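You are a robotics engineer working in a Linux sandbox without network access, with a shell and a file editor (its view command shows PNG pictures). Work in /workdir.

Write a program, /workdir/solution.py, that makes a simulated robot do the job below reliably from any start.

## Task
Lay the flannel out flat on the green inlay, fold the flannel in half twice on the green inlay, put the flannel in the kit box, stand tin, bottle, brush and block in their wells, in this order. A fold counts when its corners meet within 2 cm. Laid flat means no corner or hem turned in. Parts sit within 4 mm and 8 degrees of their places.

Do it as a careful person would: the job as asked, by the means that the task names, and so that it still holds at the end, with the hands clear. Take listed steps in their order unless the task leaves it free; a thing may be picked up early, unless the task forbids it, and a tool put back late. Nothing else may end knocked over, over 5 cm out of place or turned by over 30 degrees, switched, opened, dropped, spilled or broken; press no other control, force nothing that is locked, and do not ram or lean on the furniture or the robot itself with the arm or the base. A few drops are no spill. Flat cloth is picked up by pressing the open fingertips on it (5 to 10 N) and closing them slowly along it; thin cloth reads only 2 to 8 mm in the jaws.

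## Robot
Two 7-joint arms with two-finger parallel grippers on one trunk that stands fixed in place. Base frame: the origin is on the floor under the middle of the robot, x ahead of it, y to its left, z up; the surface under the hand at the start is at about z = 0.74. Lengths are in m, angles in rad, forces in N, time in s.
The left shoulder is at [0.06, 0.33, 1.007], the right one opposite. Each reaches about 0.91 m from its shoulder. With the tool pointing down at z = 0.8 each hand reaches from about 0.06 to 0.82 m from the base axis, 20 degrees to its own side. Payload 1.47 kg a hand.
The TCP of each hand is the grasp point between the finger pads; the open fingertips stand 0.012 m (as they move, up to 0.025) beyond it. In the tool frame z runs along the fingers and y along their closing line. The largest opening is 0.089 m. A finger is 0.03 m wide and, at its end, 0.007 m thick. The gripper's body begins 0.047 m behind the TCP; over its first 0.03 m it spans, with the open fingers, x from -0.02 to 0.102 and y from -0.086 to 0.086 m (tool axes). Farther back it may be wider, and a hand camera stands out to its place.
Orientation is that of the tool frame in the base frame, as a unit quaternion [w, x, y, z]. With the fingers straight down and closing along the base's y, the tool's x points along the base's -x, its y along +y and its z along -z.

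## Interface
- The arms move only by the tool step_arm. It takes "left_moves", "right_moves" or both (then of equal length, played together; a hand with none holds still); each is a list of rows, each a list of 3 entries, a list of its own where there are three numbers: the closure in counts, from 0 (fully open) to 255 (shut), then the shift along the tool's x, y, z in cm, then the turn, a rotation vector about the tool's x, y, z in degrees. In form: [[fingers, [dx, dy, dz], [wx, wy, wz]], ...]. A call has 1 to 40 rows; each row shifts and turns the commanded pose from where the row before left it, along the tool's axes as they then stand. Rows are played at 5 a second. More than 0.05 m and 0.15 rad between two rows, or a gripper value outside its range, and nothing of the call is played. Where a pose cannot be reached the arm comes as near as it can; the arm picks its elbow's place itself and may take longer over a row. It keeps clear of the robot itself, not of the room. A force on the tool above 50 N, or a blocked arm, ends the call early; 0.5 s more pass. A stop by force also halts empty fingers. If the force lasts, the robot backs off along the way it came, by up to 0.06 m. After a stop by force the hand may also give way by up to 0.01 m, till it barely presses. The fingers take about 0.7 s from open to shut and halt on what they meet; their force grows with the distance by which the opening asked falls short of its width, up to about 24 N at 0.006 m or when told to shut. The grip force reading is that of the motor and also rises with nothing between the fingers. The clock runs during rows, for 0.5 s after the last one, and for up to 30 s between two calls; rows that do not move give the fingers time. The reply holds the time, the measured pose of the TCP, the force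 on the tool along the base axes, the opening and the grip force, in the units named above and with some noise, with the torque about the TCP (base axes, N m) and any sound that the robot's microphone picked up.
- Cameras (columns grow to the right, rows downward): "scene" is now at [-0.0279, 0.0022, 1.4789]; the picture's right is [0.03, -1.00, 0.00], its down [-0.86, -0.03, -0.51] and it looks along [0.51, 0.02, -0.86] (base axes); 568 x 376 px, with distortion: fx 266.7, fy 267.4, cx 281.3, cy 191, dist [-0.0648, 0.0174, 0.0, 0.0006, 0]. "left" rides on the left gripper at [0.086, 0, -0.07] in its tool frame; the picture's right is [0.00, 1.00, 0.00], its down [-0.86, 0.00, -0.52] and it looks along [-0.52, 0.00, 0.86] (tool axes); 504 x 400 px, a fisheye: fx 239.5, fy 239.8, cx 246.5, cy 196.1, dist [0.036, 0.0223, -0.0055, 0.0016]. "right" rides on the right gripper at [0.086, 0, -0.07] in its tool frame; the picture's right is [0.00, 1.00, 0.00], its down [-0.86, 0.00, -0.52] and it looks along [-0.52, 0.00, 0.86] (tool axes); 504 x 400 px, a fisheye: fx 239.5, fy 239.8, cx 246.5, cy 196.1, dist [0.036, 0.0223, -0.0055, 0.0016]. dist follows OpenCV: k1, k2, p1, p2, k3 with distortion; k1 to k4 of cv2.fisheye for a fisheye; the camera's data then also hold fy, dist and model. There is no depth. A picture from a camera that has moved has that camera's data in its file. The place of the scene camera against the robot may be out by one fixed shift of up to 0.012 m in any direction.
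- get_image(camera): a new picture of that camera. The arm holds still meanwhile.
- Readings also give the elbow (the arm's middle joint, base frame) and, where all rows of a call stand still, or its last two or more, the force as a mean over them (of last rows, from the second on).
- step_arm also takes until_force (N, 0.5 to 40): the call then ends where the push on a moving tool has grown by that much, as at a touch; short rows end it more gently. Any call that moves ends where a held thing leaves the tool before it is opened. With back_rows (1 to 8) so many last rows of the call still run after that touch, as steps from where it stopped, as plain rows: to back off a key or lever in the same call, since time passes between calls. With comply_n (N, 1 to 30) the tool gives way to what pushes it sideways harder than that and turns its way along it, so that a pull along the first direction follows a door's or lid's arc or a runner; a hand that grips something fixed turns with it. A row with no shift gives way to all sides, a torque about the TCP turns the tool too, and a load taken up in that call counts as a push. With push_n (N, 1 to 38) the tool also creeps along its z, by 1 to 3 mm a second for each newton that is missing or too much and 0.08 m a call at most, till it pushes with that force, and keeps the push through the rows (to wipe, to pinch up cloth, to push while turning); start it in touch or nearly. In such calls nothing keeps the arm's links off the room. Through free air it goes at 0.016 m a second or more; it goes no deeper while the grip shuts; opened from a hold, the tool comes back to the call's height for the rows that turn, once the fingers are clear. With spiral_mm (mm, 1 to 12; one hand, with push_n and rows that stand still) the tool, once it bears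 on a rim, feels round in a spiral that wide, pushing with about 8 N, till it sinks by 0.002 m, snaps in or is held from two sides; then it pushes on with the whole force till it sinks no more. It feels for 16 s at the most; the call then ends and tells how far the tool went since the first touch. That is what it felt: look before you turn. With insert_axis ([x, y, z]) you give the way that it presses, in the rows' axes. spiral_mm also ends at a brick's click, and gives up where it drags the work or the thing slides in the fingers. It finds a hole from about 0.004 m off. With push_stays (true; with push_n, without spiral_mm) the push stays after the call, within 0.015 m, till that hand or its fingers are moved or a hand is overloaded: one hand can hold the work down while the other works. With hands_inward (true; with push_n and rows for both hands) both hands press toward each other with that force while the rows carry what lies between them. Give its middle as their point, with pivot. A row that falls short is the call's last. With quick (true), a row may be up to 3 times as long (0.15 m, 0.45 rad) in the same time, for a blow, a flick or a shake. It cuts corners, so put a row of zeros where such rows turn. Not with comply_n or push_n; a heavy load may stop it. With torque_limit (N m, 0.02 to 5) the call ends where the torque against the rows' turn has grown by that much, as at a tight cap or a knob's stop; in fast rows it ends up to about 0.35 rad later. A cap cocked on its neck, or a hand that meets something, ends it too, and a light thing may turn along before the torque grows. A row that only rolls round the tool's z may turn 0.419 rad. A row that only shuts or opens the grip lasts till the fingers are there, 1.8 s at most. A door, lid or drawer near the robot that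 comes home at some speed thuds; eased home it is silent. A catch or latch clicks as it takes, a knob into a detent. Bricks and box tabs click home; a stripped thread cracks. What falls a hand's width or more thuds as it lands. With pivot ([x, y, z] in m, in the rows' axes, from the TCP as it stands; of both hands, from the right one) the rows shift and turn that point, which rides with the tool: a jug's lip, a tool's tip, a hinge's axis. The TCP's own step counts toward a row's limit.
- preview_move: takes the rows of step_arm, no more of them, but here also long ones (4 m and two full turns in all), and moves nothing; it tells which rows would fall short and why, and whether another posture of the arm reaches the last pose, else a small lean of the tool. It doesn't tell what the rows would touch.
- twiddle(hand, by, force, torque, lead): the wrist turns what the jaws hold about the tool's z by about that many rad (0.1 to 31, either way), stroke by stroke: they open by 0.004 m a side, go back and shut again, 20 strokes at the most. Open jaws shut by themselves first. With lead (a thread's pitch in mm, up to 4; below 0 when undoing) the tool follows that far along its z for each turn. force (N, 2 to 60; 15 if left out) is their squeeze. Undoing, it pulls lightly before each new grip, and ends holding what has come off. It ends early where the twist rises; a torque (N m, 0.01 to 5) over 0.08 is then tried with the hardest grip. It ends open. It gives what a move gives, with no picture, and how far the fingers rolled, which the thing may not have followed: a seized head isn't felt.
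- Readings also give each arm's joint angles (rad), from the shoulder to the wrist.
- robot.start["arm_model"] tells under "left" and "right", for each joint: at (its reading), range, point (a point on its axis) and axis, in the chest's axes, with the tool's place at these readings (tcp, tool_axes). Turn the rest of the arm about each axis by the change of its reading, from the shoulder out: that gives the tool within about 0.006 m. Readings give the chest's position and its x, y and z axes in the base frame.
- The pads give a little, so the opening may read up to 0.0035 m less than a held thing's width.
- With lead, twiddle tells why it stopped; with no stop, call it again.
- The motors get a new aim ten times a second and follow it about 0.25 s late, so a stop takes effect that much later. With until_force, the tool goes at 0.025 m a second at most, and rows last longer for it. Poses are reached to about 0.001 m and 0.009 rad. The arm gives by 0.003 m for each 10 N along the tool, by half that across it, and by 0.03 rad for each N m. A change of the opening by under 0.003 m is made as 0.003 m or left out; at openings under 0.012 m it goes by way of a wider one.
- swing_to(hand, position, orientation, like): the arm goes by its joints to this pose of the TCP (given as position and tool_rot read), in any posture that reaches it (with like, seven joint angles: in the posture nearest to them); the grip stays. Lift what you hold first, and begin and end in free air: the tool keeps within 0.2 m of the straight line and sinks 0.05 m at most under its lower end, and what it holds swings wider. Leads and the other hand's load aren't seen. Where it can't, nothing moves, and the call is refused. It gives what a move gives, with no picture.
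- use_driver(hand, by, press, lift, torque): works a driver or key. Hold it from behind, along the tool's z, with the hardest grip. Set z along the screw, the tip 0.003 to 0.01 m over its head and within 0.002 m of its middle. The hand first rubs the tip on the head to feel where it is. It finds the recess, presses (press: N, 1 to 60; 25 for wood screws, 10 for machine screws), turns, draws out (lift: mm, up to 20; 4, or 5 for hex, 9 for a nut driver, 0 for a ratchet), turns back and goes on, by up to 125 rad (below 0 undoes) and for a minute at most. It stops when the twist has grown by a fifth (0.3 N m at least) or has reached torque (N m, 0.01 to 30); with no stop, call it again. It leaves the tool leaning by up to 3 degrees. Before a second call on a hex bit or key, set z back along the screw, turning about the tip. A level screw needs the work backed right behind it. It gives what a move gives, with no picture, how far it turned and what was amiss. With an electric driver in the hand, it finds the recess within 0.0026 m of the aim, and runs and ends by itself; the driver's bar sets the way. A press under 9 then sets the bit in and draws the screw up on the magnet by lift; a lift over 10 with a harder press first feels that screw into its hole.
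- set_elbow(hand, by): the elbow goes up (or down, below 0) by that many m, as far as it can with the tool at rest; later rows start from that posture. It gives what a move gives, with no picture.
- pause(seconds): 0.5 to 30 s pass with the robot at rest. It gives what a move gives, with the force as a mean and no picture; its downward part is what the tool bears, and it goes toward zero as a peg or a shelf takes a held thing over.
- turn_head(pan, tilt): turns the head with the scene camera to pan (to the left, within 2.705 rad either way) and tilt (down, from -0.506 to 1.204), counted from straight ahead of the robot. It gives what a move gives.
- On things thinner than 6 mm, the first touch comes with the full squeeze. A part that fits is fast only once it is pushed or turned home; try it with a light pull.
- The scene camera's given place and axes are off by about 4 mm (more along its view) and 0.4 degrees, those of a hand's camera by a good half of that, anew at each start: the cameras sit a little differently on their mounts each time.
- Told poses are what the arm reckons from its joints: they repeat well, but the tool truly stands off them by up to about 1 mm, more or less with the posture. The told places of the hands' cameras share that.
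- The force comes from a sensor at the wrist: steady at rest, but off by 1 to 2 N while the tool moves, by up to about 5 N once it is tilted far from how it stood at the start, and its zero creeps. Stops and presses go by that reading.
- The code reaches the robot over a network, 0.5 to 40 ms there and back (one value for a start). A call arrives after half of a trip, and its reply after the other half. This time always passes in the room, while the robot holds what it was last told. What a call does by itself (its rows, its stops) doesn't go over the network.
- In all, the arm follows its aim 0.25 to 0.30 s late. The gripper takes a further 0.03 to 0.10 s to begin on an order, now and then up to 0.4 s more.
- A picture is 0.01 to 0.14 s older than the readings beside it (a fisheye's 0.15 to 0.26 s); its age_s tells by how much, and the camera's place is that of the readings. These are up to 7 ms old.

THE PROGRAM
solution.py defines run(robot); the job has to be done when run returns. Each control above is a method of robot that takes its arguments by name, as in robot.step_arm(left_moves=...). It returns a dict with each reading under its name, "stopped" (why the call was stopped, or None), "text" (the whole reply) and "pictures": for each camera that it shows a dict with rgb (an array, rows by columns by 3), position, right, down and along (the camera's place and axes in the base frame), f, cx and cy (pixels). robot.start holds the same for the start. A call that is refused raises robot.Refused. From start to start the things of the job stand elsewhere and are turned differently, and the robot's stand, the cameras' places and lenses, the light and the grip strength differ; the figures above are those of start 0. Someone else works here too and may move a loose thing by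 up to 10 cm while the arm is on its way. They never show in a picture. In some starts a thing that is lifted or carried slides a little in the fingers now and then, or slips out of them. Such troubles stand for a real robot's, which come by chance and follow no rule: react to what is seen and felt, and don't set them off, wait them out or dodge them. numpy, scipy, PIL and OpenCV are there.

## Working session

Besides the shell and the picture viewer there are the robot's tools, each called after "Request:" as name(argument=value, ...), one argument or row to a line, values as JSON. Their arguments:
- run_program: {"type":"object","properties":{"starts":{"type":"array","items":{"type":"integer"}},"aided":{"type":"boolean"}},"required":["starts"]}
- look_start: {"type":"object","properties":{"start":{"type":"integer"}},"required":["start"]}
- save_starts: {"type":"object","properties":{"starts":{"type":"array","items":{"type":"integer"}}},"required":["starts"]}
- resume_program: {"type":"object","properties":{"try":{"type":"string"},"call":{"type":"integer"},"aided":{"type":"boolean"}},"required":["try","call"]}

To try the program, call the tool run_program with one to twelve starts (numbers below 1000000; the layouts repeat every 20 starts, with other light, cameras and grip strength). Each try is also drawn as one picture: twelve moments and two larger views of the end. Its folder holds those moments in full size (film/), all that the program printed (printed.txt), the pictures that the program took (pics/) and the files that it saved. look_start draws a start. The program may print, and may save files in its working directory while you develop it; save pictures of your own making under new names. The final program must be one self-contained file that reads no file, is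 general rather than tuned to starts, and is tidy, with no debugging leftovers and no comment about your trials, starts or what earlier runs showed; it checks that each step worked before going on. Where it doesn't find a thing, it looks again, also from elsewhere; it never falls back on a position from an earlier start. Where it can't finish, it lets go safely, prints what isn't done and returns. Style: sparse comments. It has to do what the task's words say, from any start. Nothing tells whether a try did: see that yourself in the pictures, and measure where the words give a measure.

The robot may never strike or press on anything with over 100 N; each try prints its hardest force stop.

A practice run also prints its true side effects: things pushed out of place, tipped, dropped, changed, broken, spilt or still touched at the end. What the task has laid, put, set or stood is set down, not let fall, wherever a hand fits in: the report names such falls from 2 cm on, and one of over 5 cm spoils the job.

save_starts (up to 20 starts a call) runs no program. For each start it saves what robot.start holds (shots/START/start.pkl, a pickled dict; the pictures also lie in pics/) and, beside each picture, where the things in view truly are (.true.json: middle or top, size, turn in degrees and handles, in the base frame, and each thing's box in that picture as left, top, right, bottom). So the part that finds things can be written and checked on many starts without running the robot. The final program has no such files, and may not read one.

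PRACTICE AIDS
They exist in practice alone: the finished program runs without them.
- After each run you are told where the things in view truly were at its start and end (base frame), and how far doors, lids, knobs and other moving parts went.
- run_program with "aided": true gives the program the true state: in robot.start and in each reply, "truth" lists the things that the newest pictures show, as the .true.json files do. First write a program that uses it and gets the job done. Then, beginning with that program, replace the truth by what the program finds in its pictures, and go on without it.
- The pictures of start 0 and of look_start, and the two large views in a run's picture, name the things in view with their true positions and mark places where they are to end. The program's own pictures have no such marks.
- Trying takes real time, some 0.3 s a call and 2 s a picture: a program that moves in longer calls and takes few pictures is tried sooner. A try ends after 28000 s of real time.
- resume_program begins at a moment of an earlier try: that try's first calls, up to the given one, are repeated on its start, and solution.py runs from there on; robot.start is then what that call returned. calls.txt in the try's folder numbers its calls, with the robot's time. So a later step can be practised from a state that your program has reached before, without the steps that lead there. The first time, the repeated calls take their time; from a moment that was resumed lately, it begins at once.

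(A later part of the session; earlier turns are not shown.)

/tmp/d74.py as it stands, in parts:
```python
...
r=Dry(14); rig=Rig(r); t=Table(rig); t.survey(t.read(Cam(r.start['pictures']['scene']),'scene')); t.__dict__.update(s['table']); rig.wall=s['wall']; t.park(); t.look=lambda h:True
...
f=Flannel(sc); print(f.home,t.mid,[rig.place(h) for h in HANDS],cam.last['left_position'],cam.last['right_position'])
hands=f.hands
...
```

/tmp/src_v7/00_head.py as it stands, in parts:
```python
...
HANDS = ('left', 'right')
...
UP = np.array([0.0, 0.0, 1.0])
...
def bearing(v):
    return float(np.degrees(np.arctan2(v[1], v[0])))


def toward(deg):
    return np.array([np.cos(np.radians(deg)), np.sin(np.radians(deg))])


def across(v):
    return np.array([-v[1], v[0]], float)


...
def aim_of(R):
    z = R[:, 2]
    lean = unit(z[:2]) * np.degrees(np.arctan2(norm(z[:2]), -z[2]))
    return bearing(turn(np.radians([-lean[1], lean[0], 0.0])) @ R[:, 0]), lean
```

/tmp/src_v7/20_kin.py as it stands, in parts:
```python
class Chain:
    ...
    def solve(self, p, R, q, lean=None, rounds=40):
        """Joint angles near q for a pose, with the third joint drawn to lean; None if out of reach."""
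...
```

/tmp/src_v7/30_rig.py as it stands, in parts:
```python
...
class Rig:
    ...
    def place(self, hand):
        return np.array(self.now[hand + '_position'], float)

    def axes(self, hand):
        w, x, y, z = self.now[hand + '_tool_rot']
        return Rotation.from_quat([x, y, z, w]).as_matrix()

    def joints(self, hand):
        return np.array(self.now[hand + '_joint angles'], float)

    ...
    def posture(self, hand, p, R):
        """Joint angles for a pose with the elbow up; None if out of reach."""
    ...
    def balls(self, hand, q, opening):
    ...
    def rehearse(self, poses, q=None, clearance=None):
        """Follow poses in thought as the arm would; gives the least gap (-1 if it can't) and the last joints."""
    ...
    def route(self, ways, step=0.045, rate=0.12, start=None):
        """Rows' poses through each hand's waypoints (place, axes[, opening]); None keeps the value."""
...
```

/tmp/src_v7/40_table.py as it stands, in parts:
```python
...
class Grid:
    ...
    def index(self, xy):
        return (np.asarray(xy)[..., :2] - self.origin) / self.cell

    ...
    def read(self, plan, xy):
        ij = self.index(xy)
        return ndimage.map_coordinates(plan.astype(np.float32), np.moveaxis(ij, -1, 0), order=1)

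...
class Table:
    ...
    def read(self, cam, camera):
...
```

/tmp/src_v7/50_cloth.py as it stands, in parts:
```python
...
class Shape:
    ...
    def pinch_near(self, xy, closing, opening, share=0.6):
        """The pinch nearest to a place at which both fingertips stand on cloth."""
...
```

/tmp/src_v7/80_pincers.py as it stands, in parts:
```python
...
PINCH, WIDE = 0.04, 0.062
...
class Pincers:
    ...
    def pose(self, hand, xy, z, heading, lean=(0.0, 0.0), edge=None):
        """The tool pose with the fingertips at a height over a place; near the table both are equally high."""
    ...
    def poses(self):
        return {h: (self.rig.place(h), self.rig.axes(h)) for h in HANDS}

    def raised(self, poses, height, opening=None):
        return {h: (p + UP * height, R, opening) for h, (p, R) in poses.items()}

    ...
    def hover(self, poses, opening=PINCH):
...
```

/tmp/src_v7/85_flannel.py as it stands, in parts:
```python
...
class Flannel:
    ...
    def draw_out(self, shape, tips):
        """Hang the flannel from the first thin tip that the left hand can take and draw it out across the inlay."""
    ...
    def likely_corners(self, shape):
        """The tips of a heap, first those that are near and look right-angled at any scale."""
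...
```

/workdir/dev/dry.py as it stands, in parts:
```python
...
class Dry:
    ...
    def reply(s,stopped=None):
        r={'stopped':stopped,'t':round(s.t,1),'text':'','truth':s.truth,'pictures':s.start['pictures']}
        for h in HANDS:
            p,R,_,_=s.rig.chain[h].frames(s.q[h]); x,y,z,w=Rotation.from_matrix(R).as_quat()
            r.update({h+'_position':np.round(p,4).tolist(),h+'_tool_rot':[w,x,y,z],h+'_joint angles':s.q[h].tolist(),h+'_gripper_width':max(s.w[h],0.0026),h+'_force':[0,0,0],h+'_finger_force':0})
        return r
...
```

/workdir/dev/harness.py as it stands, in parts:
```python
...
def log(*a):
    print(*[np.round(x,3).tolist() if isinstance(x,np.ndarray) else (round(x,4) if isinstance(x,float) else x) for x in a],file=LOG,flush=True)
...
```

```bash
cd /workdir; cat >> /tmp/d74.py <<'E'
print('----')
r.q={h:np.array(cam.last[h+'_joint angles']) for h in HANDS}; r.w={h:0.04 for h in HANDS}; rig.now=r.reply(); print(r.q)
tip,inward,_=f.likely_corners(shape)[0]; heading=bearing(-inward)
xy=shape.pinch_near(tip,across(toward(heading)),PINCH,0.62); pose=hands.pose('left',xy,0.004,heading)
ways=hands.ways([hands.raised({'left':pose},0.09,PINCH)]); poses=rig.route(ways,0.09,0.26); g,q=rig.rehearse(poses); print(g,q, len(poses['left']))
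qq=rig.joints('left')
for p,R,w in poses['left']:
    qq=rig.chain['left'].solve(p,R,qq,rounds=10); print(np.round(p,3),round(aim_of(R)[0]),qq if qq is None else np.round(qq,2))
    if qq is None: break
p,R=ways['left'][0][:2]; hand='left'
p0,R0=rig.place(hand),rig.axes(hand)
for lift in(0,.05,.1):
    q0=rig.chain[hand].solve(p0+lift*UP,R0,rig.joints(hand)); q1=rig.posture(hand,p+lift*UP,R); print(lift,q0,q1)
    if q0 is None or q1 is None: break
    path=[rig.balls(hand,q,0.0887) for q in np.linspace(q0,q1,16)]
    sides,lows=np.array([np.min(points[:,1:]-radii[:,None],0) for points,radii in path]).T; print(np.round(lows,3))
print(hands.hover({'left':pose}))
E
python /tmp/d74.py | sed -n '/----/,$p'; sed -n 1,50p src/20_kin.py
```

```text
----
{'left': array([ 0.382, -0.585, -0.07 ,  2.297, -0.094,  1.264,  0.346]), 'right': array([ 0.597, -0.298, -0.201,  2.271, -0.068,  1.171,  0.953])}
0.004893278407771647 {'left': array([ 0.92109836, -0.2899686 , -0.51290386,  2.64264001, -0.20427229,
        0.76371427, -1.67448062]), 'right': array([ 0.597, -0.298, -0.201,  2.271, -0.068,  1.171,  0.953])} 9
[0.394 0.236 1.053] -14 [ 0.44 -0.58 -0.11  2.35 -0.12  1.22  0.13]
[0.392 0.23  1.029] -28 [ 0.5  -0.57 -0.15  2.41 -0.14  1.17 -0.08]
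[0.389 0.224 1.005] -43 [ 0.56 -0.55 -0.19  2.45 -0.16  1.13 -0.29]
[0.387 0.219 0.98 ] -57 [ 0.62 -0.53 -0.24  2.5  -0.18  1.07 -0.51]
[0.384 0.213 0.956] -71 [ 0.68 -0.5  -0.29  2.54 -0.2   1.02 -0.73]
[0.381 0.208 0.932] -86 [ 0.74 -0.46 -0.34  2.57 -0.21  0.96 -0.96]
[0.379 0.202 0.908] -100 [ 0.8  -0.41 -0.4   2.6  -0.22  0.9  -1.19]
[0.376 0.196 0.883] -115 [ 0.86 -0.36 -0.45  2.62 -0.22  0.83 -1.43]
[0.374 0.191 0.859] -129 [ 0.92 -0.29 -0.51  2.64 -0.2   0.76 -1.67]
0 [ 0.382 -0.585 -0.07   2.297 -0.094  1.264  0.346] [ 4.18066627e-01 -2.55212413e-01  1.62623337e-08  2.64668478e+00
  4.14699654e-05  7.50022715e-01 -1.83119096e+00]
[1.052 1.037 1.021 1.006 0.99  0.975 0.96  0.945 0.93  0.916 0.902 0.888
 0.874 0.86  0.847 0.834]
0.05 [ 0.3842372  -0.55951831 -0.06569488  2.13618692 -0.08798765  1.39916898
  0.33809337] [ 4.18062862e-01 -3.57913187e-01  1.23056869e-08  2.57314247e+00
  4.54029039e-05  9.26263869e-01 -1.83120119e+00]
[1.102 1.087 1.071 1.056 1.041 1.025 1.01  0.996 0.981 0.967 0.952 0.938
 0.925 0.911 0.897 0.884]
0.1 [ 0.38601461 -0.51257943 -0.06254546  1.95560661 -0.08310045  1.53263328
  0.32981993] [ 4.18057931e-01 -4.23816401e-01  8.52140429e-09  2.47529384e+00
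  4.57190586e-05  1.09001362e+00 -1.83120911e+00]
[1.152 1.137 1.122 1.107 1.092 1.077 1.062 1.047 1.032 1.018 1.004 0.99
 0.976 0.962 0.948 0.934]
True
class Chain:
    """Forward and inverse kinematics of one arm, in the base frame."""

    def __init__(self, model, chest, chest_axes):
        A = np.array(chest_axes, float).T
        self.at = np.array(model['at'], float)
        self.lo, self.hi = np.array(model['range'], float).T
        self.point = np.array(model['point'], float) @ A.T + chest
        self.axis = np.array(model['axis'], float) @ A.T
        self.axis /= np.linalg.norm(self.axis, axis=1)[:, None]
        self.tcp = A @ np.array(model['tcp'], float) + chest
        u, _, vt = np.linalg.svd(A @ np.array(model['tool_axes'], float).T)
        self.axes = u @ vt
        self.K = np.array([np.cross(np.eye(3), a) for a in self.axis])
        self.K2 = self.K @ self.K

    def frames(self, q):
        d = np.asarray(q) - self.at
        turns = np.eye(3) + np.sin(d)[:, None, None] * self.K + (1 - np.cos(d))[:, None, None] * self.K2
        R, t = np.eye(3), np.zeros(3)
        points, axes = np.empty((7, 3)), np.empty((7, 3))
        for i in range(7):
            points[i], axes[i] = R @ self.point[i] + t, R @ self.axis[i]
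            R = R @ turns[i]
            t = points[i] - R @ self.point[i]
        return R @ self.tcp + t, R @ self.axes, points, axes

    def allows(self, q, margin=0.04):
        return bool(np.all(q > self.lo + margin) and np.all(q < self.hi - margin) and q[3] > 0.55)

    def error(self, q, p, R):
        tcp, rot, points, axes = self.frames(q)
        J = np.vstack([np.cross(axes, tcp - points).T, axes.T])
        return np.concatenate([p - tcp, cv2.Rodrigues(R @ rot.T)[0].ravel()]), J

    def solve(self, p, R, q, lean=None, rounds=40):
        """Joint angles near q for a pose, with the third joint drawn to lean; None if out of reach."""
        q = np.array(q, float)
        for _ in range(rounds):
            e, J = self.error(q, p, R)
            if lean is not None:
                e = np.append(e, 0.1 * (lean - q[2]))
                J = np.vstack([J, 0.1 * np.eye(7)[2]])
            if np.abs(e).max() < 2e-4:
                return q
            step = J.T @ np.linalg.solve(J @ J.T + 1e-5 * np.eye(len(e)), e)
            q += step * min(1, 0.4 / np.abs(step).max())
        return None
```

```bash
cd /workdir; cat >> /tmp/d74.py <<'E'
print('====')
r.q={h:np.array(cam.last[h+'_joint angles']) for h in HANDS}; r.w={h:0.04 for h in HANDS}; rig.now=r.reply(); rig.opening={h:0.04 for h in HANDS}
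f.closer=lambda s,h,tip:(s,tip); f.is_thin=lambda h:True
for nm in('feasible','hover','fits'):
    def w(*a,fn=getattr(hands,nm),nm=nm,**k):
        x=fn(*a,**k); print(nm,x); return x
    setattr(hands,nm,w)
_re=rig.rehearse
def re(*a):
    x=_re(*a); print('  gap',x[0]); return x
rig.rehearse=re
print(f.draw_out(shape,f.likely_corners(shape)))
E
python /tmp/d74.py | sed -n '/====/,$p'; sed -n 30,44p runs/062_start74/log.txt | cut -c1-200;  sed -n '/# 36 /,/# 44 /p' runs/062_start74/log.txt | cut -c1-200
```

```text
====
fits True
  gap 0.004893278407771647
feasible False
fits True
  gap 0.004893278407771647
feasible False
fits True
  gap 0.004893278407771647
feasible False
fits True
  gap 0.004893278407771647
feasible False
fits True
  gap 0.004893278407771647
feasible False
fits True
  gap -1.0
feasible False
fits True
  gap 0.004893278407771647
feasible False
fits True
  gap 0.004893278407771647
feasible False
fits True
  gap 0.004893278407771647
feasible False
fits True
  gap 0.004893278407771647
feasible False
fits True
  gap 0.004893278407771647
feasible False
fits True
  gap 0.004893278407771647
feasible False
fits True
  gap 0.004893278407771647
feasible False
fits True
  gap 0.004893278407771647
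feasible False
fits True
  gap 0.004893278407771647
feasible False
fits True
  gap 0.004893278407771647
feasible False
fits True
  gap 0.004893278407771647
feasible False
fits True
  gap 0.004893278407771647
feasible False
fits True
  gap 0.004893278407771647
feasible False
fits True
  gap 0.004893278407771647
feasible False
fits True
  gap 0.004893278407771647
feasible False
fits True
  gap 0.004893278407771647
feasible False
fits True
  gap 0.004893278407771647
feasible False
fits True
  gap 0.004893278407771647
feasible False
fits True
  gap 0.004893278407771647
feasible False
fits True
  gap 0.004893278407771647
feasible False
fits True
  gap 0.004893278407771647
feasible False
fits True
  gap 0.004893278407771647
feasible False
fits True
  gap 0.004893278407771647
feasible False
fits True
  gap 0.004893278407771647
feasible False
False
# 30 get_image right t=None (2)  
# 31 step_arm  t=39.9 (4)   r [0.425, -0.196, 0.9893] F[0.1, 0.2, 0.0] w0.0407/0.0
# 32 step_arm  t=41.8 (3)   r [0.4726, -0.1594, 1.0722] F[0.0, 0.4, -0.1] w0.0888/0.1
# 33 get_image right t=None (1)  
# 34 step_arm  t=44.1 (3)   r [0.6073, -0.0186, 0.9724] F[-0.3, 0.6, 0.1] w0.0888/0.1
# 35 get_image right t=None (2)  
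# 36 step_arm  t=45.7 (3)   r [0.5827, -0.2602, 0.9721] F[0.1, 0.3, -0.3] w0.0888/0.0
# 37 get_image right t=None (2)  
SURVEY [0.435, -0.141] 162.6244 ('tin', [0.6869, -0.2216, 0.761], 'tilt 13.8 match 0.70', ('err', [-2.1, 1.4, 0.0], 12)) ('bottle', [0.6339, -0.2774, 0.7824], 'tilt 2.0 match 0.84', ('err', [-2.1, 1.6
variant 9
# 38 step_arm  t=49.8 (6)   r [0.419, -0.1897, 0.9905] F[-0.2, 0.2, -0.1] w0.0403/0.0
# 39 step_arm  t=51.5 (4)   l [0.3973, 0.2401, 1.0776] F[0.3, -0.4, 0.0] w0.0403/0.0
# 40 get_image left t=None (2)  
VIEW 40 area 0.26 sides [206, 197, 291, 33] diag [300, 221] blunt 32 stray 24 | open 0.26 d [126, 154, 211, 101, 277, 65] 
DRAW 40 False
# 36 step_arm  t=45.7 (3)   r [0.5827, -0.2602, 0.9721] F[0.1, 0.3, -0.3] w0.0888/0.0
# 37 get_image right t=None (2)  
SURVEY [0.435, -0.141] 162.6244 ('tin', [0.6869, -0.2216, 0.761], 'tilt 13.8 match 0.70', ('err', [-2.1, 1.4, 0.0], 12)) ('bottle', [0.6339, -0.2774, 0.7824], 'tilt 2.0 match 0.84', ('err', [-2.1, 1.6
variant 9
# 38 step_arm  t=49.8 (6)   r [0.419, -0.1897, 0.9905] F[-0.2, 0.2, -0.1] w0.0403/0.0
# 39 step_arm  t=51.5 (4)   l [0.3973, 0.2401, 1.0776] F[0.3, -0.4, 0.0] w0.0403/0.0
# 40 get_image left t=None (2)  
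VIEW 40 area 0.26 sides [206, 197, 291, 33] diag [300, 221] blunt 32 stray 24 | open 0.26 d [126, 154, 211, 101, 277, 65] 
DRAW 40 False
ABANDON 40
# 41 step_arm  t=53.6 (3)   l [0.398, 0.2404, 1.0754] F[0.4, -0.5, 0.3] w0.0403/0.2
# 42 get_image left t=None (2)  
VIEW 42 area 0.27 sides [211, 192, 286, 37] diag [295, 228] blunt 27 stray 25 | open 0.26 d [126, 154, 211, 101, 277, 65] 
DRAW 42 False
ABANDON 42
# 43 step_arm  t=55.7 (3)   l [0.398, 0.2392, 1.0765] F[0.3, -0.1, -0.1] w0.0403/0.2
# 44 get_image left t=None (2)  
```

```bash
cd /workdir; cat dev/g1.py; cat > dev/g2.py <<'E'
# flat corners (FR,FL,NL,NR height, tuck) against the gaps after fold 1
import sys,glob,pickle,numpy as np,re
def tr(run,n):
    p=pickle.load(open(glob.glob(run+'/p%03d_*.pkl'%n)[0],'rb')); t=[x for x in p['truth'] if x['name']=='flannel']; return np.array(t[0]['own_corners'])
for run in sorted(sum([glob.glob('runs/'+g) for g in sys.argv[1:]],[])):
    L=open(run+'/log.txt').read().split('\n')
    for i,l in enumerate(L):
        if l.startswith('FLATTEN'):
            n=int(l.split()[1]); v=[x for x in L[i:] if x.startswith('VIEW')]
            if not v: continue
            try: A,B=tr(run,n),tr(run,int(v[0].split()[1]))
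            except Exception: continue
            d=A[:,:2]-A[:,:2].mean(0); o=[int(np.argmax(d@w)) for w in((1,-1),(1,1),(-1,1),(-1,-1))]; A,B=A[o],B[o]
            e=np.array([np.cos(.436),np.sin(.436)]); f=np.array([-e[1],e[0]])
            prev=[x for x in L[:i] if x.startswith('VIEW')][-1]
            print(run[5:],n,'z',np.round((A[:,2]-.74)*1e3).astype(int),prev[prev.index('NR')+3:],'| near: bottom-top (along,out)',np.round(1e3*np.array([e,f])@(B[0]-B[3])[:2]).astype(int),'far',np.round(1e3*np.array([e,f])@(B[1]-B[2])[:2]).astype(int),'z',np.round((B[:,2]-.74)*1e3).astype(int))
E
python dev/g2.py '047_*' '048_*' '053_*' '062_*'
```

```text
import sys,re,glob,pickle,numpy as np,json
def tr(run,n):
    f=glob.glob(run+'/p%03d_*.pkl'%n)
    t=f and [x for x in pickle.load(open(f[0],'rb'))['truth'] if x['name']=='flannel']
    return np.array(t[0]['own_corners']) if t else None
def rows(run):
    L=open(run+'/log.txt').read().split('\n')
    for i,l in enumerate(L):
        if l.startswith('FOLDED 1') and any(x.startswith('FLATTEN') for x in L[max(0,i-32):i]):
            v=[k for k in range(i) if L[k].startswith('VIEW')]
            A,B=tr(run,int(L[v[-2]].split()[1])),tr(run,int(L[v[-1]].split()[1]))
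            if A is None or B is None: continue
            pairs=min([[(0,1),(3,2)],[(0,3),(1,2)]],key=lambda P:sum(np.linalg.norm(B[a]-B[b]) for a,b in P))
            if B[pairs[0][0],0]>B[pairs[1][0],0]: pairs=pairs[::-1]
            (a,b),(c,d)=pairs
            if A[a,0]+A[c,0]>A[b,0]+A[d,0]: a,b,c,d=b,a,d,c   # a,c near side when flat
            ax=(A[c]+A[d]-A[a]-A[b])[:2]; ax/=np.linalg.norm(ax)
            s0=1e3*((A[a]+A[c]-A[b]-A[d])[:2]/2)@ax
            bx=(B[c]+B[d]-B[a]-B[b])[:2]; bx/=np.linalg.norm(bx); by=np.array([-bx[1],bx[0]])
            pin=[x for x in L[v[-2]:i] if x.startswith('PINCH')]
            last=[x for x in L[v[-2]:i] if x.startswith('#') and 'step_arm' in x and ' r [' in x and ' l [' in x][-2]
            print(run[5:],'flat shear %+.0f axis %.0f'%(s0,np.degrees(np.arctan2(ax[1],ax[0]))),'| top-bottom along',np.round(1e3*np.array([(B[a]-B[b])[:2]@bx,(B[c]-B[d])[:2]@bx])).astype(int),'across',np.round(1e3*np.array([(B[a]-B[b])[:2]@by,(B[c]-B[d])[:2]@by])).astype(int),'z',np.round(1e3*(B[[a,b,c,d],2]-.74)).astype(int),'axis %.0f'%np.degrees(np.arctan2(bx[1],bx[0])),pin[-1][10:] if pin else '',re.findall(r'F\[[^\]]*\]',last))
for g in sys.argv[1:]:
  for r in sorted(glob.glob('runs/'+g)): rows(r)
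047_start23 150 z [2 3 1 4] [0, 4, 8, 0] | near: bottom-top (along,out) [1 0] far [ 1 -4] z [1 1 3 4]
047_start24 147 z [1 1 1 6] [1, 4, 0, 3] | near: bottom-top (along,out) [ 6 -3] far [ 2 -8] z [2 8 2 9]
047_start27 207 z [ 4  7 15  8] [3, 2, 4, 1] | near: bottom-top (along,out) [-3 -1] far [ 7 -1] z [ 1  1 16 10]
047_start32 118 z [1 7 1 7] [5, 4, 4, 1] | near: bottom-top (along,out) [ 9 10] far [ 7 -3] z [11  2  4 13]
047_start36 196 z [ 1  7  1 17] [4, 7, 4, 9] | near: bottom-top (along,out) [-8  9] far [-4 -3] z [ 3  1  5 20]
047_start38 302 z [5 7 2 8] [3, 0, 2, 6] | near: bottom-top (along,out) [-4 12] far [-4 12] z [ 7  1  3 10]
047_start39 277 z [ 4  4  2 15] [3, 1, 4, 7] | near: bottom-top (along,out) [-14   2] far [-6 -2] z [ 3  3  5 19]
048_start41 110 z [1 5 1 4] [1, 2, 1, 4] | near: bottom-top (along,out) [ 3 -4] far [ 2 -1] z [1 1 5 5]
048_start46 149 z [1 3 1 1] [4, 13, 6, 4] | near: bottom-top (along,out) [-3 -4] far [-6 13] z [10  3  7  6]
048_start47 90 z [1 5 3 4] [3, 0, 1, 6] | near: bottom-top (along,out) [ 5 -3] far [ 4 -2] z [4 1 3 6]
048_start54 102 z [3 1 4 3] [2, 2, 3, 5] | near: bottom-top (along,out) [ 7 -3] far [ 7 -7] z [1 7 8 4]
048_start57 89 z [ 1  7  1 11] [4, 0, 2, 4] | near: bottom-top (along,out) [ 2 -2] far [4 1] z [ 2  1  2 12]
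048_start58 156 z [2 8 3 2] [5, 4, 2, 3] | near: bottom-top (along,out) [ 2 -7] far [ 1 -3] z [1 1 4 3]
053_start60 101 z [1 7 1 6] [3, 2, 1, 4] | near: bottom-top (along,out) [-2 -8] far [-4  6] z [1 1 3 4]
053_start61 89 z [1 7 1 7] [3, 1, 4, 4] | near: bottom-top (along,out) [ 5 -2] far [ 5 -4] z [3 1 3 6]
053_start62 118 z [ 1 13  7  1] [6, 10, 9, 2] | near: bottom-top (along,out) [-9  0] far [-6 -1] z [3 1 9 3]
053_start63 112 z [1 2 1 1] [0, 3, 4, 5] | near: bottom-top (along,out) [ 8 -2] far [ 7 -6] z [1 1 4 2]
053_start65 156 z [1 4 1 1] [1, 11, 1, 2] | near: bottom-top (along,out) [ 5 -2] far [2 0] z [1 1 4 1]
053_start67 138 z [1 2 7 5] [3, 0, 4, 5] | near: bottom-top (along,out) [ 6 -3] far [7 1] z [ 1  4 12  7]
053_start68 120 z [14  4 15  4] [9, 1, 6, 4] | near: bottom-top (along,out) [ 10 -16] far [ 1 19] z [ 0  2 16  7]
053_start69 150 z [5 5 4 3] [5, 6, 5, 3] | near: bottom-top (along,out) [-6 -7] far [ 1 28] z [1 3 7 7]
053_start70 125 z [1 4 1 3] [4, 12, 7, 1] | near: bottom-top (along,out) [ 4 -5] far [10 -2] z [2 1 1 4]
062_start72 219 z [1 3 2 2] [6, 2, 6, 4] | near: bottom-top (along,out) [ 1 -3] far [0 0] z [4 6 7 5]
062_start73 196 z [ 2  9  6 12] [10, 6, 2, 6] | near: bottom-top (along,out) [-13  -7] far [-6 -3] z [ 2  1 10 14]
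062_start75 110 z [3 1 1 1] [7, 2, 3, 10] | near: bottom-top (along,out) [2 0] far [ 3 -3] z [1 2 2 1]
062_start76 104 z [1 4 1 4] [3, 5, 2, 5] | near: bottom-top (along,out) [-4 -5] far [ 1 13] z [3 6 8 5]
062_start77 212 z [15  1  1  1] [6, 4, 5, 3] | near: bottom-top (along,out) [ 15 -17] far [-3 -2] z [1 3 4 5]
062_start79 159 z [1 8 1 1] [4, 5, 1, 2] | near: bottom-top (along,out) [ 5 -1] far [ 2 -2] z [1 1 8 3]
062_start80 113 z [1 1 1 5] [0, 5, 6, 2] | near: bottom-top (along,out) [-3 -4] far [-4 -3] z [2 2 2 6]
062_start81 115 z [1 5 2 5] [3, 3, 3, 3] | near: bottom-top (along,out) [-3 -7] far [-2 -1] z [2 1 6 6]
062_start82 97 z [3 6 1 7] [1, 2, 3, 3] | near: bottom-top (along,out) [-5  1] far [-1 -3] z [1 1 5 9]
062_start83 102 z [1 7 9 2] [3, 1, 6, 1] | near: bottom-top (along,out) [ 0 -1] far [6 2] z [ 2  1 12  3]
```

```bash
cd /workdir; wc -l src/*.py; cat src/00_head.py src/10_cam.py src/20_kin.py src/30_rig.py
```

```text
    78 src/00_head.py
    67 src/10_cam.py
    50 src/20_kin.py
   244 src/30_rig.py
   223 src/40_table.py
    99 src/50_cloth.py
   110 src/60_box.py
   196 src/70_things.py
   140 src/72_scene.py
   278 src/75_stow.py
   244 src/80_pincers.py
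   634 src/85_flannel.py
    32 src/90_run.py
  2395 total
import itertools

import cv2
import numpy as np
from scipy import ndimage, optimize
from scipy.spatial.transform import Rotation

HANDS = ('left', 'right')
SIDES = {'left': 1, 'right': -1}
EYE = np.array([0.086, 0.0, -0.07])
UP = np.array([0.0, 0.0, 1.0])


class Trouble(Exception):
    """A step could not be done."""


class Unreachable(Trouble):
    """An arm can't take a pose."""


def unit(v):
    v = np.asarray(v, float)
    return v / (np.linalg.norm(v) + 1e-12)


def norm(v):
    return float(np.linalg.norm(v))


def wrap(deg, period=360.0):
    return (deg + period / 2) % period - period / 2


def bearing(v):
    return float(np.degrees(np.arctan2(v[1], v[0])))


def toward(deg):
    return np.array([np.cos(np.radians(deg)), np.sin(np.radians(deg))])


def across(v):
    return np.array([-v[1], v[0]], float)


def at(xy, z):
    return np.array([xy[0], xy[1], z], float)


def ramp(x, zero, one):
    return np.clip((x - zero) / (one - zero), 0.0, 1.0)


def turn(rotvec):
    return cv2.Rodrigues(np.asarray(rotvec, float))[0]


def turn_of(R):
    return Rotation.from_matrix(R).as_rotvec()


def spin(deg):
    return turn(UP * np.radians(deg))


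def aim(heading, lean=(0.0, 0.0)):
    """Tool axes with the camera side toward a heading and the fingers leaning off the plumb line (degrees)."""
    tilt = turn(np.radians([lean[1], -lean[0], 0.0]))
    return tilt @ spin(heading) @ np.diag([1.0, -1.0, -1.0])


def aim_of(R):
    z = R[:, 2]
    lean = unit(z[:2]) * np.degrees(np.arctan2(norm(z[:2]), -z[2]))
    return bearing(turn(np.radians([-lean[1], lean[0], 0.0])) @ R[:, 0]), lean


class Cam:
    """A picture with its camera's place and lens."""

    def __init__(self, pic):
        self.rgb = np.ascontiguousarray(pic['rgb'])
        self.pos = np.array(pic['position'], float)
        axes = np.array([pic['right'], pic['down'], pic['along']], float).T
        u, _, vt = np.linalg.svd(axes)
        self.rot = u @ vt
        self.told = (self.pos, self.rot)
        self.f = np.array([pic['f'], pic.get('fy', pic['f'])], float)
        self.c = np.array([pic['cx'], pic['cy']], float)
        self.k = np.zeros(5)
        dist = np.array(pic.get('dist', []), float)
        self.k[:len(dist)] = dist
        self.fisheye = pic.get('model') == 'fisheye'
        self.h, self.w = self.rgb.shape[:2]

    def mounted(self, error):
        """Move the camera by its mount's error: a shift and a turn in the camera's own axes."""
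        self.pos = self.told[0] + self.told[1] @ error[:3]
        self.rot = self.told[1] @ turn(error[3:])
        return self

    def sample(self, image, pts, fill=0.0):
        px = self.project(pts)
        return ndimage.map_coordinates(image.astype(np.float32), [px[..., 1], px[..., 0]], order=1, cval=fill)

    def project(self, pts):
        q = (np.asarray(pts, float) - self.pos) @ self.rot
        k = self.k
        if self.fisheye:
            r = np.hypot(q[..., 0], q[..., 1]) + 1e-12
            t = np.minimum(np.arctan2(r, q[..., 2]), 1.6)
            t2 = t * t
            xy = q[..., :2] * (t * (1 + t2 * (k[0] + t2 * (k[1] + t2 * (k[2] + t2 * k[3])))) / r)[..., None]
        else:
            z = np.maximum(q[..., 2], 1e-3)
            x, y = q[..., 0] / z, q[..., 1] / z
            r2 = np.minimum(x * x + y * y, 4.0)
            s = 1 + r2 * (k[0] + r2 * (k[1] + r2 * k[4]))
            xy = np.stack([x * s + 2 * k[2] * x * y + k[3] * (r2 + 2 * x * x),
                           y * s + k[2] * (r2 + 2 * y * y) + 2 * k[3] * x * y], -1)
        return xy * self.f + self.c

    def rays(self, px):
        px = np.asarray(px, float)
        xy = (px - self.c) / self.f
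        k = self.k
        if self.fisheye:
            rd = np.linalg.norm(xy, axis=-1) + 1e-12
            t = rd.copy()
            for _ in range(12):
                t2 = t * t
                t = rd / (1 + t2 * (k[0] + t2 * (k[1] + t2 * (k[2] + t2 * k[3]))))
            d = np.concatenate([xy * (np.sin(t) / rd)[..., None], np.cos(t)[..., None]], -1)
        else:
            u = cv2.undistortPoints(xy.reshape(-1, 1, 2), np.eye(3), k).reshape(xy.shape)
            d = np.concatenate([u, np.ones_like(u[..., :1])], -1)
            d /= np.linalg.norm(d, axis=-1, keepdims=True)
        return d @ self.rot.T

    def on_plane(self, px, z):
        d = self.rays(px)
        return self.pos + d * ((z - self.pos[2]) / np.minimum(d[..., 2], -1e-3))[..., None]


class Chain:
    """Forward and inverse kinematics of one arm, in the base frame."""

    def __init__(self, model, chest, chest_axes):
        A = np.array(chest_axes, float).T
        self.at = np.array(model['at'], float)
        self.lo, self.hi = np.array(model['range'], float).T
        self.point = np.array(model['point'], float) @ A.T + chest
        self.axis = np.array(model['axis'], float) @ A.T
        self.axis /= np.linalg.norm(self.axis, axis=1)[:, None]
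        self.tcp = A @ np.array(model['tcp'], float) + chest
        u, _, vt = np.linalg.svd(A @ np.array(model['tool_axes'], float).T)
        self.axes = u @ vt
        self.K = np.array([np.cross(np.eye(3), a) for a in self.axis])
        self.K2 = self.K @ self.K

    def frames(self, q):
        d = np.asarray(q) - self.at
        turns = np.eye(3) + np.sin(d)[:, None, None] * self.K + (1 - np.cos(d))[:, None, None] * self.K2
        R, t = np.eye(3), np.zeros(3)
        points, axes = np.empty((7, 3)), np.empty((7, 3))
        for i in range(7):
            points[i], axes[i] = R @ self.point[i] + t, R @ self.axis[i]
            R = R @ turns[i]
            t = points[i] - R @ self.point[i]
        return R @ self.tcp + t, R @ self.axes, points, axes

    def allows(self, q, margin=0.04):
        return bool(np.all(q > self.lo + margin) and np.all(q < self.hi - margin) and q[3] > 0.55)

    def error(self, q, p, R):
        tcp, rot, points, axes = self.frames(q)
        J = np.vstack([np.cross(axes, tcp - points).T, axes.T])
        return np.concatenate([p - tcp, cv2.Rodrigues(R @ rot.T)[0].ravel()]), J

    def solve(self, p, R, q, lean=None, rounds=40):
        """Joint angles near q for a pose, with the third joint drawn to lean; None if out of reach."""
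        q = np.array(q, float)
        for _ in range(rounds):
            e, J = self.error(q, p, R)
            if lean is not None:
                e = np.append(e, 0.1 * (lean - q[2]))
                J = np.vstack([J, 0.1 * np.eye(7)[2]])
            if np.abs(e).max() < 2e-4:
                return q
            step = J.T @ np.linalg.solve(J @ J.T + 1e-5 * np.eye(len(e)), e)
            q += step * min(1, 0.4 / np.abs(step).max())
        return None


OPENINGS = [0.0, 0.0056, 0.0121, 0.0187, 0.0328, 0.0468, 0.068, 0.0887]
COUNTS = [255, 240, 220, 200, 160, 120, 60, 0]


# Balls that wrap a gripper and its camera: x, y, z in the tool's axes, and radius.
HAND_BALLS = np.array([
    [0, 0.01, 0.005, 0.02], [0, -0.01, 0.005, 0.02], [0, 0.03, -0.055, 0.027], [0, -0.03, -0.055, 0.027],
    [0, 0.018, -0.1, 0.037], [0, -0.018, -0.1, 0.037], [0, 0, -0.16, 0.048], [0, 0, -0.205, 0.045],
    [0, 0, -0.255, 0.047], [-0.04, 0, -0.1, 0.026], [0.097, 0, -0.085, 0.023], [0.06, 0, -0.11, 0.016]])


def fingertip(opening):
    """How far the fingertips stand beyond the TCP."""
    return float(np.interp(opening, [0.03, 0.045, 0.06, 0.075, 0.0887], [0.025, 0.0235, 0.021, 0.0172, 0.012]))


def finger_balls(opening):
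    """Small balls that wrap the two fingers, as in HAND_BALLS."""
    heights = np.linspace(fingertip(opening) - 0.0035, -0.03, 7)
    radii = 0.0035 + 0.14 * (heights[0] - heights)
    return np.array([(x * (0.015 - r), y * (opening / 2 + r), z, r)
                     for z, r in zip(heights, radii) for x in (-1, 0, 1) for y in (-1, 1)])


def counts(width):
    return int(round(np.interp(width, OPENINGS, COUNTS)))


class Rig:
    """The two arms and the cameras, commanded in the base frame."""

    def __init__(self, robot):
        self.robot = robot
        self.now = robot.start
        chest = np.array(self.now['chest position'], float)
        self.chain = {h: Chain(self.now['arm_model'][h], chest, self.now['chest axes']) for h in HANDS}
        self.wall, self.ceiling = -np.inf, np.inf
        self.opening = {h: self.width(h) if self.width(h) > 0.009 else 0.0 for h in HANDS}

    def call(self, name, **args):
        reply = getattr(self.robot, name)(**args)
        if 'left_position' in reply:
            self.now = reply
        return reply

    def look(self, camera):
        return Cam(self.call('get_image', camera=camera)['pictures'][camera])

    def place(self, hand):
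        return np.array(self.now[hand + '_position'], float)

    def axes(self, hand):
        w, x, y, z = self.now[hand + '_tool_rot']
        return Rotation.from_quat([x, y, z, w]).as_matrix()

    def joints(self, hand):
        return np.array(self.now[hand + '_joint angles'], float)

    def width(self, hand):
        return float(self.now[hand + '_gripper_width'])

    def force(self, hand):
        return np.array(self.now.get(hand + '_mean force', self.now[hand + '_force']), float)

    def azimuth(self, hand, p):
        return bearing(p[:2] - self.chain[hand].point[0][:2])

    def elbow_turn(self, hand, p, R):
        """The third joint's angle: the right arm reaches left partly by it, to keep its elbow off the wall."""
        return 0.5 * np.radians(max(self.azimuth(hand, p - 0.15 * R[:, 2]), 0.0)) if hand == 'right' else 0.0

    def posture(self, hand, p, R):
        """Joint angles for a pose with the elbow up; None if out of reach."""
        chain = self.chain[hand]
        side = chain.axis[0][2]
        az = self.azimuth(hand, p - 0.15 * R[:, 2])
        roll, third = np.radians(wrap(aim_of(R)[0] - az)), self.elbow_turn(hand, p, R)
        q = chain.solve(p, R, [side * np.radians(az) - third, 0.2, third, 1.9, 0, 1.0, -side * roll], lean=third)
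        if q is None:
            return None
        q[[4, 6]] = wrap(q[[4, 6]], 2 * np.pi)
        return q if chain.allows(q) else None

    def comfortable(self, hand, p, R, bend=0.75):
        q = self.posture(hand, p, R)
        return q is not None and bend < q[3] < 2.97 and self.off_wall(hand, q) > 0.008

    def off_wall(self, hand, q):
        points, radii = self.balls(hand, q, 0.0887)
        return np.min(points[:, 1] - radii) - self.wall

    def reach(self, hand, place, heading, lean=(0.0, 0.0), along=None):
        """The pose place(axes) with no more added lean (outward, or only along a line) than the arm needs."""
        out = toward(self.azimuth(hand, place(aim(heading, lean))))
        if along is not None:
            out = along * np.sign(along @ out)
        for more in sorted(range(-30, 46, 3), key=abs):
            R = aim(heading, lean + more * out)
            if self.comfortable(hand, place(R), R, 0.96):
                return place(R), R
        raise Unreachable

    def swing(self, hand, p, R):
        """Go to a pose by the joints, higher up if the hand would dip toward the table on the way."""
        p0, R0 = self.place(hand), self.axes(hand)
        for lift in (0.0, 0.05, 0.1):
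            q0 = self.chain[hand].solve(p0 + lift * UP, R0, self.joints(hand))
            q1 = self.posture(hand, p + lift * UP, R)
            if q0 is None or q1 is None:
                return
            path = [self.balls(hand, q, 0.0887) for q in np.linspace(q0, q1, 16)]
            sides, lows = np.array([np.min(points[:, 1:] - radii[:, None], 0) for points, radii in path]).T
            if sides.min() < min(sides[0] - 0.004, self.wall):
                return
            if lows.min() > min(lows[0] - lift, lows[-1] - lift, self.ceiling) - 0.005:
                break
        if lift and self.move({hand: [(p0 + lift * UP, None)]}):
            return
        x, y, z, w = Rotation.from_matrix(R).as_quat()
        try:
            reply = self.call('swing_to', hand=hand, position=(p + lift * UP).tolist(),
                              orientation=[w, x, y, z], like=q1.tolist())
        except self.robot.Refused:
            return
        if reply['stopped']:
            raise Unreachable('the %s arm is blocked' % hand)
        if lift:
            self.move({hand: [(p, R)]}, rest=1)

    def balls(self, hand, q, opening):
        tcp, R, points, axes = self.chain[hand].frames(q)
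        local = HAND_BALLS[:, :3].copy()
        local[:4, 1] += np.sign(local[:4, 1]) * opening * np.array([0.45, 0.45, 0.35, 0.35])
        elbow, wrist = points[3], points[5]
        bend = wrist + axes[4] * (axes[4] @ (elbow - wrist))
        fore, yoke = bend - wrist, wrist - 0.055 * axes[5]
        limb = [wrist, yoke, yoke + 0.2 * fore, wrist + 0.45 * fore, wrist + 0.7 * fore, bend, elbow]
        return np.vstack([tcp + local @ R.T, limb]), np.r_[HAND_BALLS[:, 3], 0.05, 0.047, 0.042, 0.058, 0.058, 0.07, 0.11]

    def room(self, q, opening):
        """The least gap between the two arms, from a hand to its own arm's column, or from an arm to the wall."""
        def gap(a, ra, b, rb):
            return np.min(np.linalg.norm(a[:, None] - b, axis=-1) - ra[:, None] - rb)

        arms = [self.balls(h, q[h], opening[h]) for h in HANDS]
        gaps = [gap(*arms[0], *arms[1]), np.min(arms[1][0][:, 1] - arms[1][1]) - self.wall + 0.004]
        for hand, (points, radii) in zip(HANDS, arms):
            shoulder, n = self.chain[hand].point[0], len(HAND_BALLS)
            column = np.array([shoulder - 0.2 * UP, shoulder - 0.11 * UP, shoulder, (shoulder + points[-1]) / 2])
            gaps.append(gap(points[:n], radii[:n], column, np.array([0.065, 0.07, 0.095, 0.07])))
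        return min(gaps)

    def rehearse(self, poses, q=None, clearance=None):
        """Follow poses in thought as the arm would; gives the least gap (-1 if it can't) and the last joints."""
        q = dict(q or {h: self.joints(h) for h in HANDS})
        opening, gap = dict(self.opening), np.inf
        for stage in zip(*poses.values()):
            for hand, (p, R, width) in zip(poses, stage):
                q[hand], opening[hand] = self.chain[hand].solve(p, R, q[hand], rounds=10), width
                if q[hand] is None or not self.chain[hand].allows(q[hand]):
                    return -1.0, None
                if clearance:
                    gap = min(gap, clearance(hand, q[hand], width))
            gap = min(gap, self.room(q, opening))
            if gap < -0.01:
                return gap, None
        return gap, q

    def route(self, ways, step=0.045, rate=0.12, start=None):
        """Rows' poses through each hand's waypoints (place, axes[, opening]); None keeps the value."""
        state = dict(start or {h: (self.place(h), self.axes(h), self.opening[h]) for h in ways})
        poses = {h: [] for h in ways}
        for stage in zip(*ways.values()):
            legs, rows = {}, 1
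            for hand, point in zip(ways, stage):
                p0, R0, w0 = state[hand]
                p1, R1, w1 = [old if new is None else new for new, old in zip((*point, None), state[hand])]
                (h0, l0), (h1, l1) = aim_of(R0), aim_of(R1)
                a0, a1 = self.azimuth(hand, p0), self.azimuth(hand, p1)
                twist = wrap(h1 - h0)
                if max(norm(l0), norm(l1)) < 40 and abs(twist) > 12:
                    twist = a1 + wrap(h1 - a1) - a0 - wrap(h0 - a0)  # never through the wrist's end stop
                swept = np.radians(np.hypot(twist, norm(l1 - l0)))
                rows = max(rows, int(np.ceil(norm(p1 - p0) / step)), int(np.ceil(swept / rate)))
                legs[hand] = (p0, p1 - p0, h0, twist, l0, l1 - l0, w0, w1 - w0)
                state[hand] = (np.asarray(p1, float), R1, w1)
            for hand, (p0, dp, h0, dh, l0, dl, w0, dw) in legs.items():
                poses[hand] += [(p0 + u * dp, aim(h0 + u * dh, l0 + u * dl), w0 + u * dw)
                                for u in np.arange(1, rows + 1) / rows]
        return poses

    def play(self, poses, **options):
        rows = {}
        for hand, path in poses.items():
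            p, R = self.place(hand), self.axes(hand)
            rows[hand] = []
            for q, S, width in path:
                rows[hand].append([counts(width), np.round(R.T @ (q - p) * 100, 4).tolist(),
                                   np.round(np.degrees(turn_of(R.T @ S)), 4).tolist()])
                p, R = q, S
        for i in range(0, max(map(len, rows.values())), 40):
            reply = self.call('step_arm', **{h + '_moves': r[i:i + 40] for h, r in rows.items()}, **options)
            for hand, path in poses.items():
                self.opening[hand] = path[min(i + 39, len(path) - 1)][2]
            if reply['stopped']:
                return reply['stopped']
        return None

    def move(self, ways, step=0.045, rate=0.12, rest=0, **options):
        poses = self.route(ways, step, rate)
        return self.play({h: path + path[-1:] * rest for h, path in poses.items()}, **options)

    def fly(self, ways, drift=0.7):
        """Free moves of empty hands: along the waypoints if the arms can, else by the joints to the last one."""
        poses = self.route(ways, 0.09, 0.26)
        gap, q = self.rehearse(poses)
        if gap > 0.004 and all(abs(q[h][2] - self.elbow_turn(h, *poses[h][-1][:2])) < drift for h in ways):
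            if self.play({h: path + path[-1:] * 2 for h, path in poses.items()}, quick=True):
                return False
        if not self.arrived(poses):
            try:
                for hand in list(ways) * len(ways):
                    if not self.arrived({hand: poses[hand]}):
                        self.swing(hand, *poses[hand][-1][:2])
            except Unreachable:
                return False
            widths = {h: path[-1][2] for h, path in poses.items() if counts(path[-1][2]) != counts(self.opening[h])}
            if widths and self.arrived(poses):
                self.grip(widths)
        return self.arrived(poses)

    def arrived(self, poses, slack=0.012):
        return all(norm(self.place(h) - path[-1][0]) < slack and norm(turn_of(self.axes(h).T @ path[-1][1])) < 0.06
                   for h, path in poses.items())

    def grip(self, widths, rows=1, rest=0, **options):
        moves = {}
        for hand, width in widths.items():
            way = list(np.linspace(self.opening[hand], width, rows + 1)[1:]) + [width] * rest
            moves[hand + '_moves'] = [[counts(w), [0, 0, 0], [0, 0, 0]] for w in way]
            self.opening[hand] = width
        return self.call('step_arm', **moves, **options)['stopped']
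```

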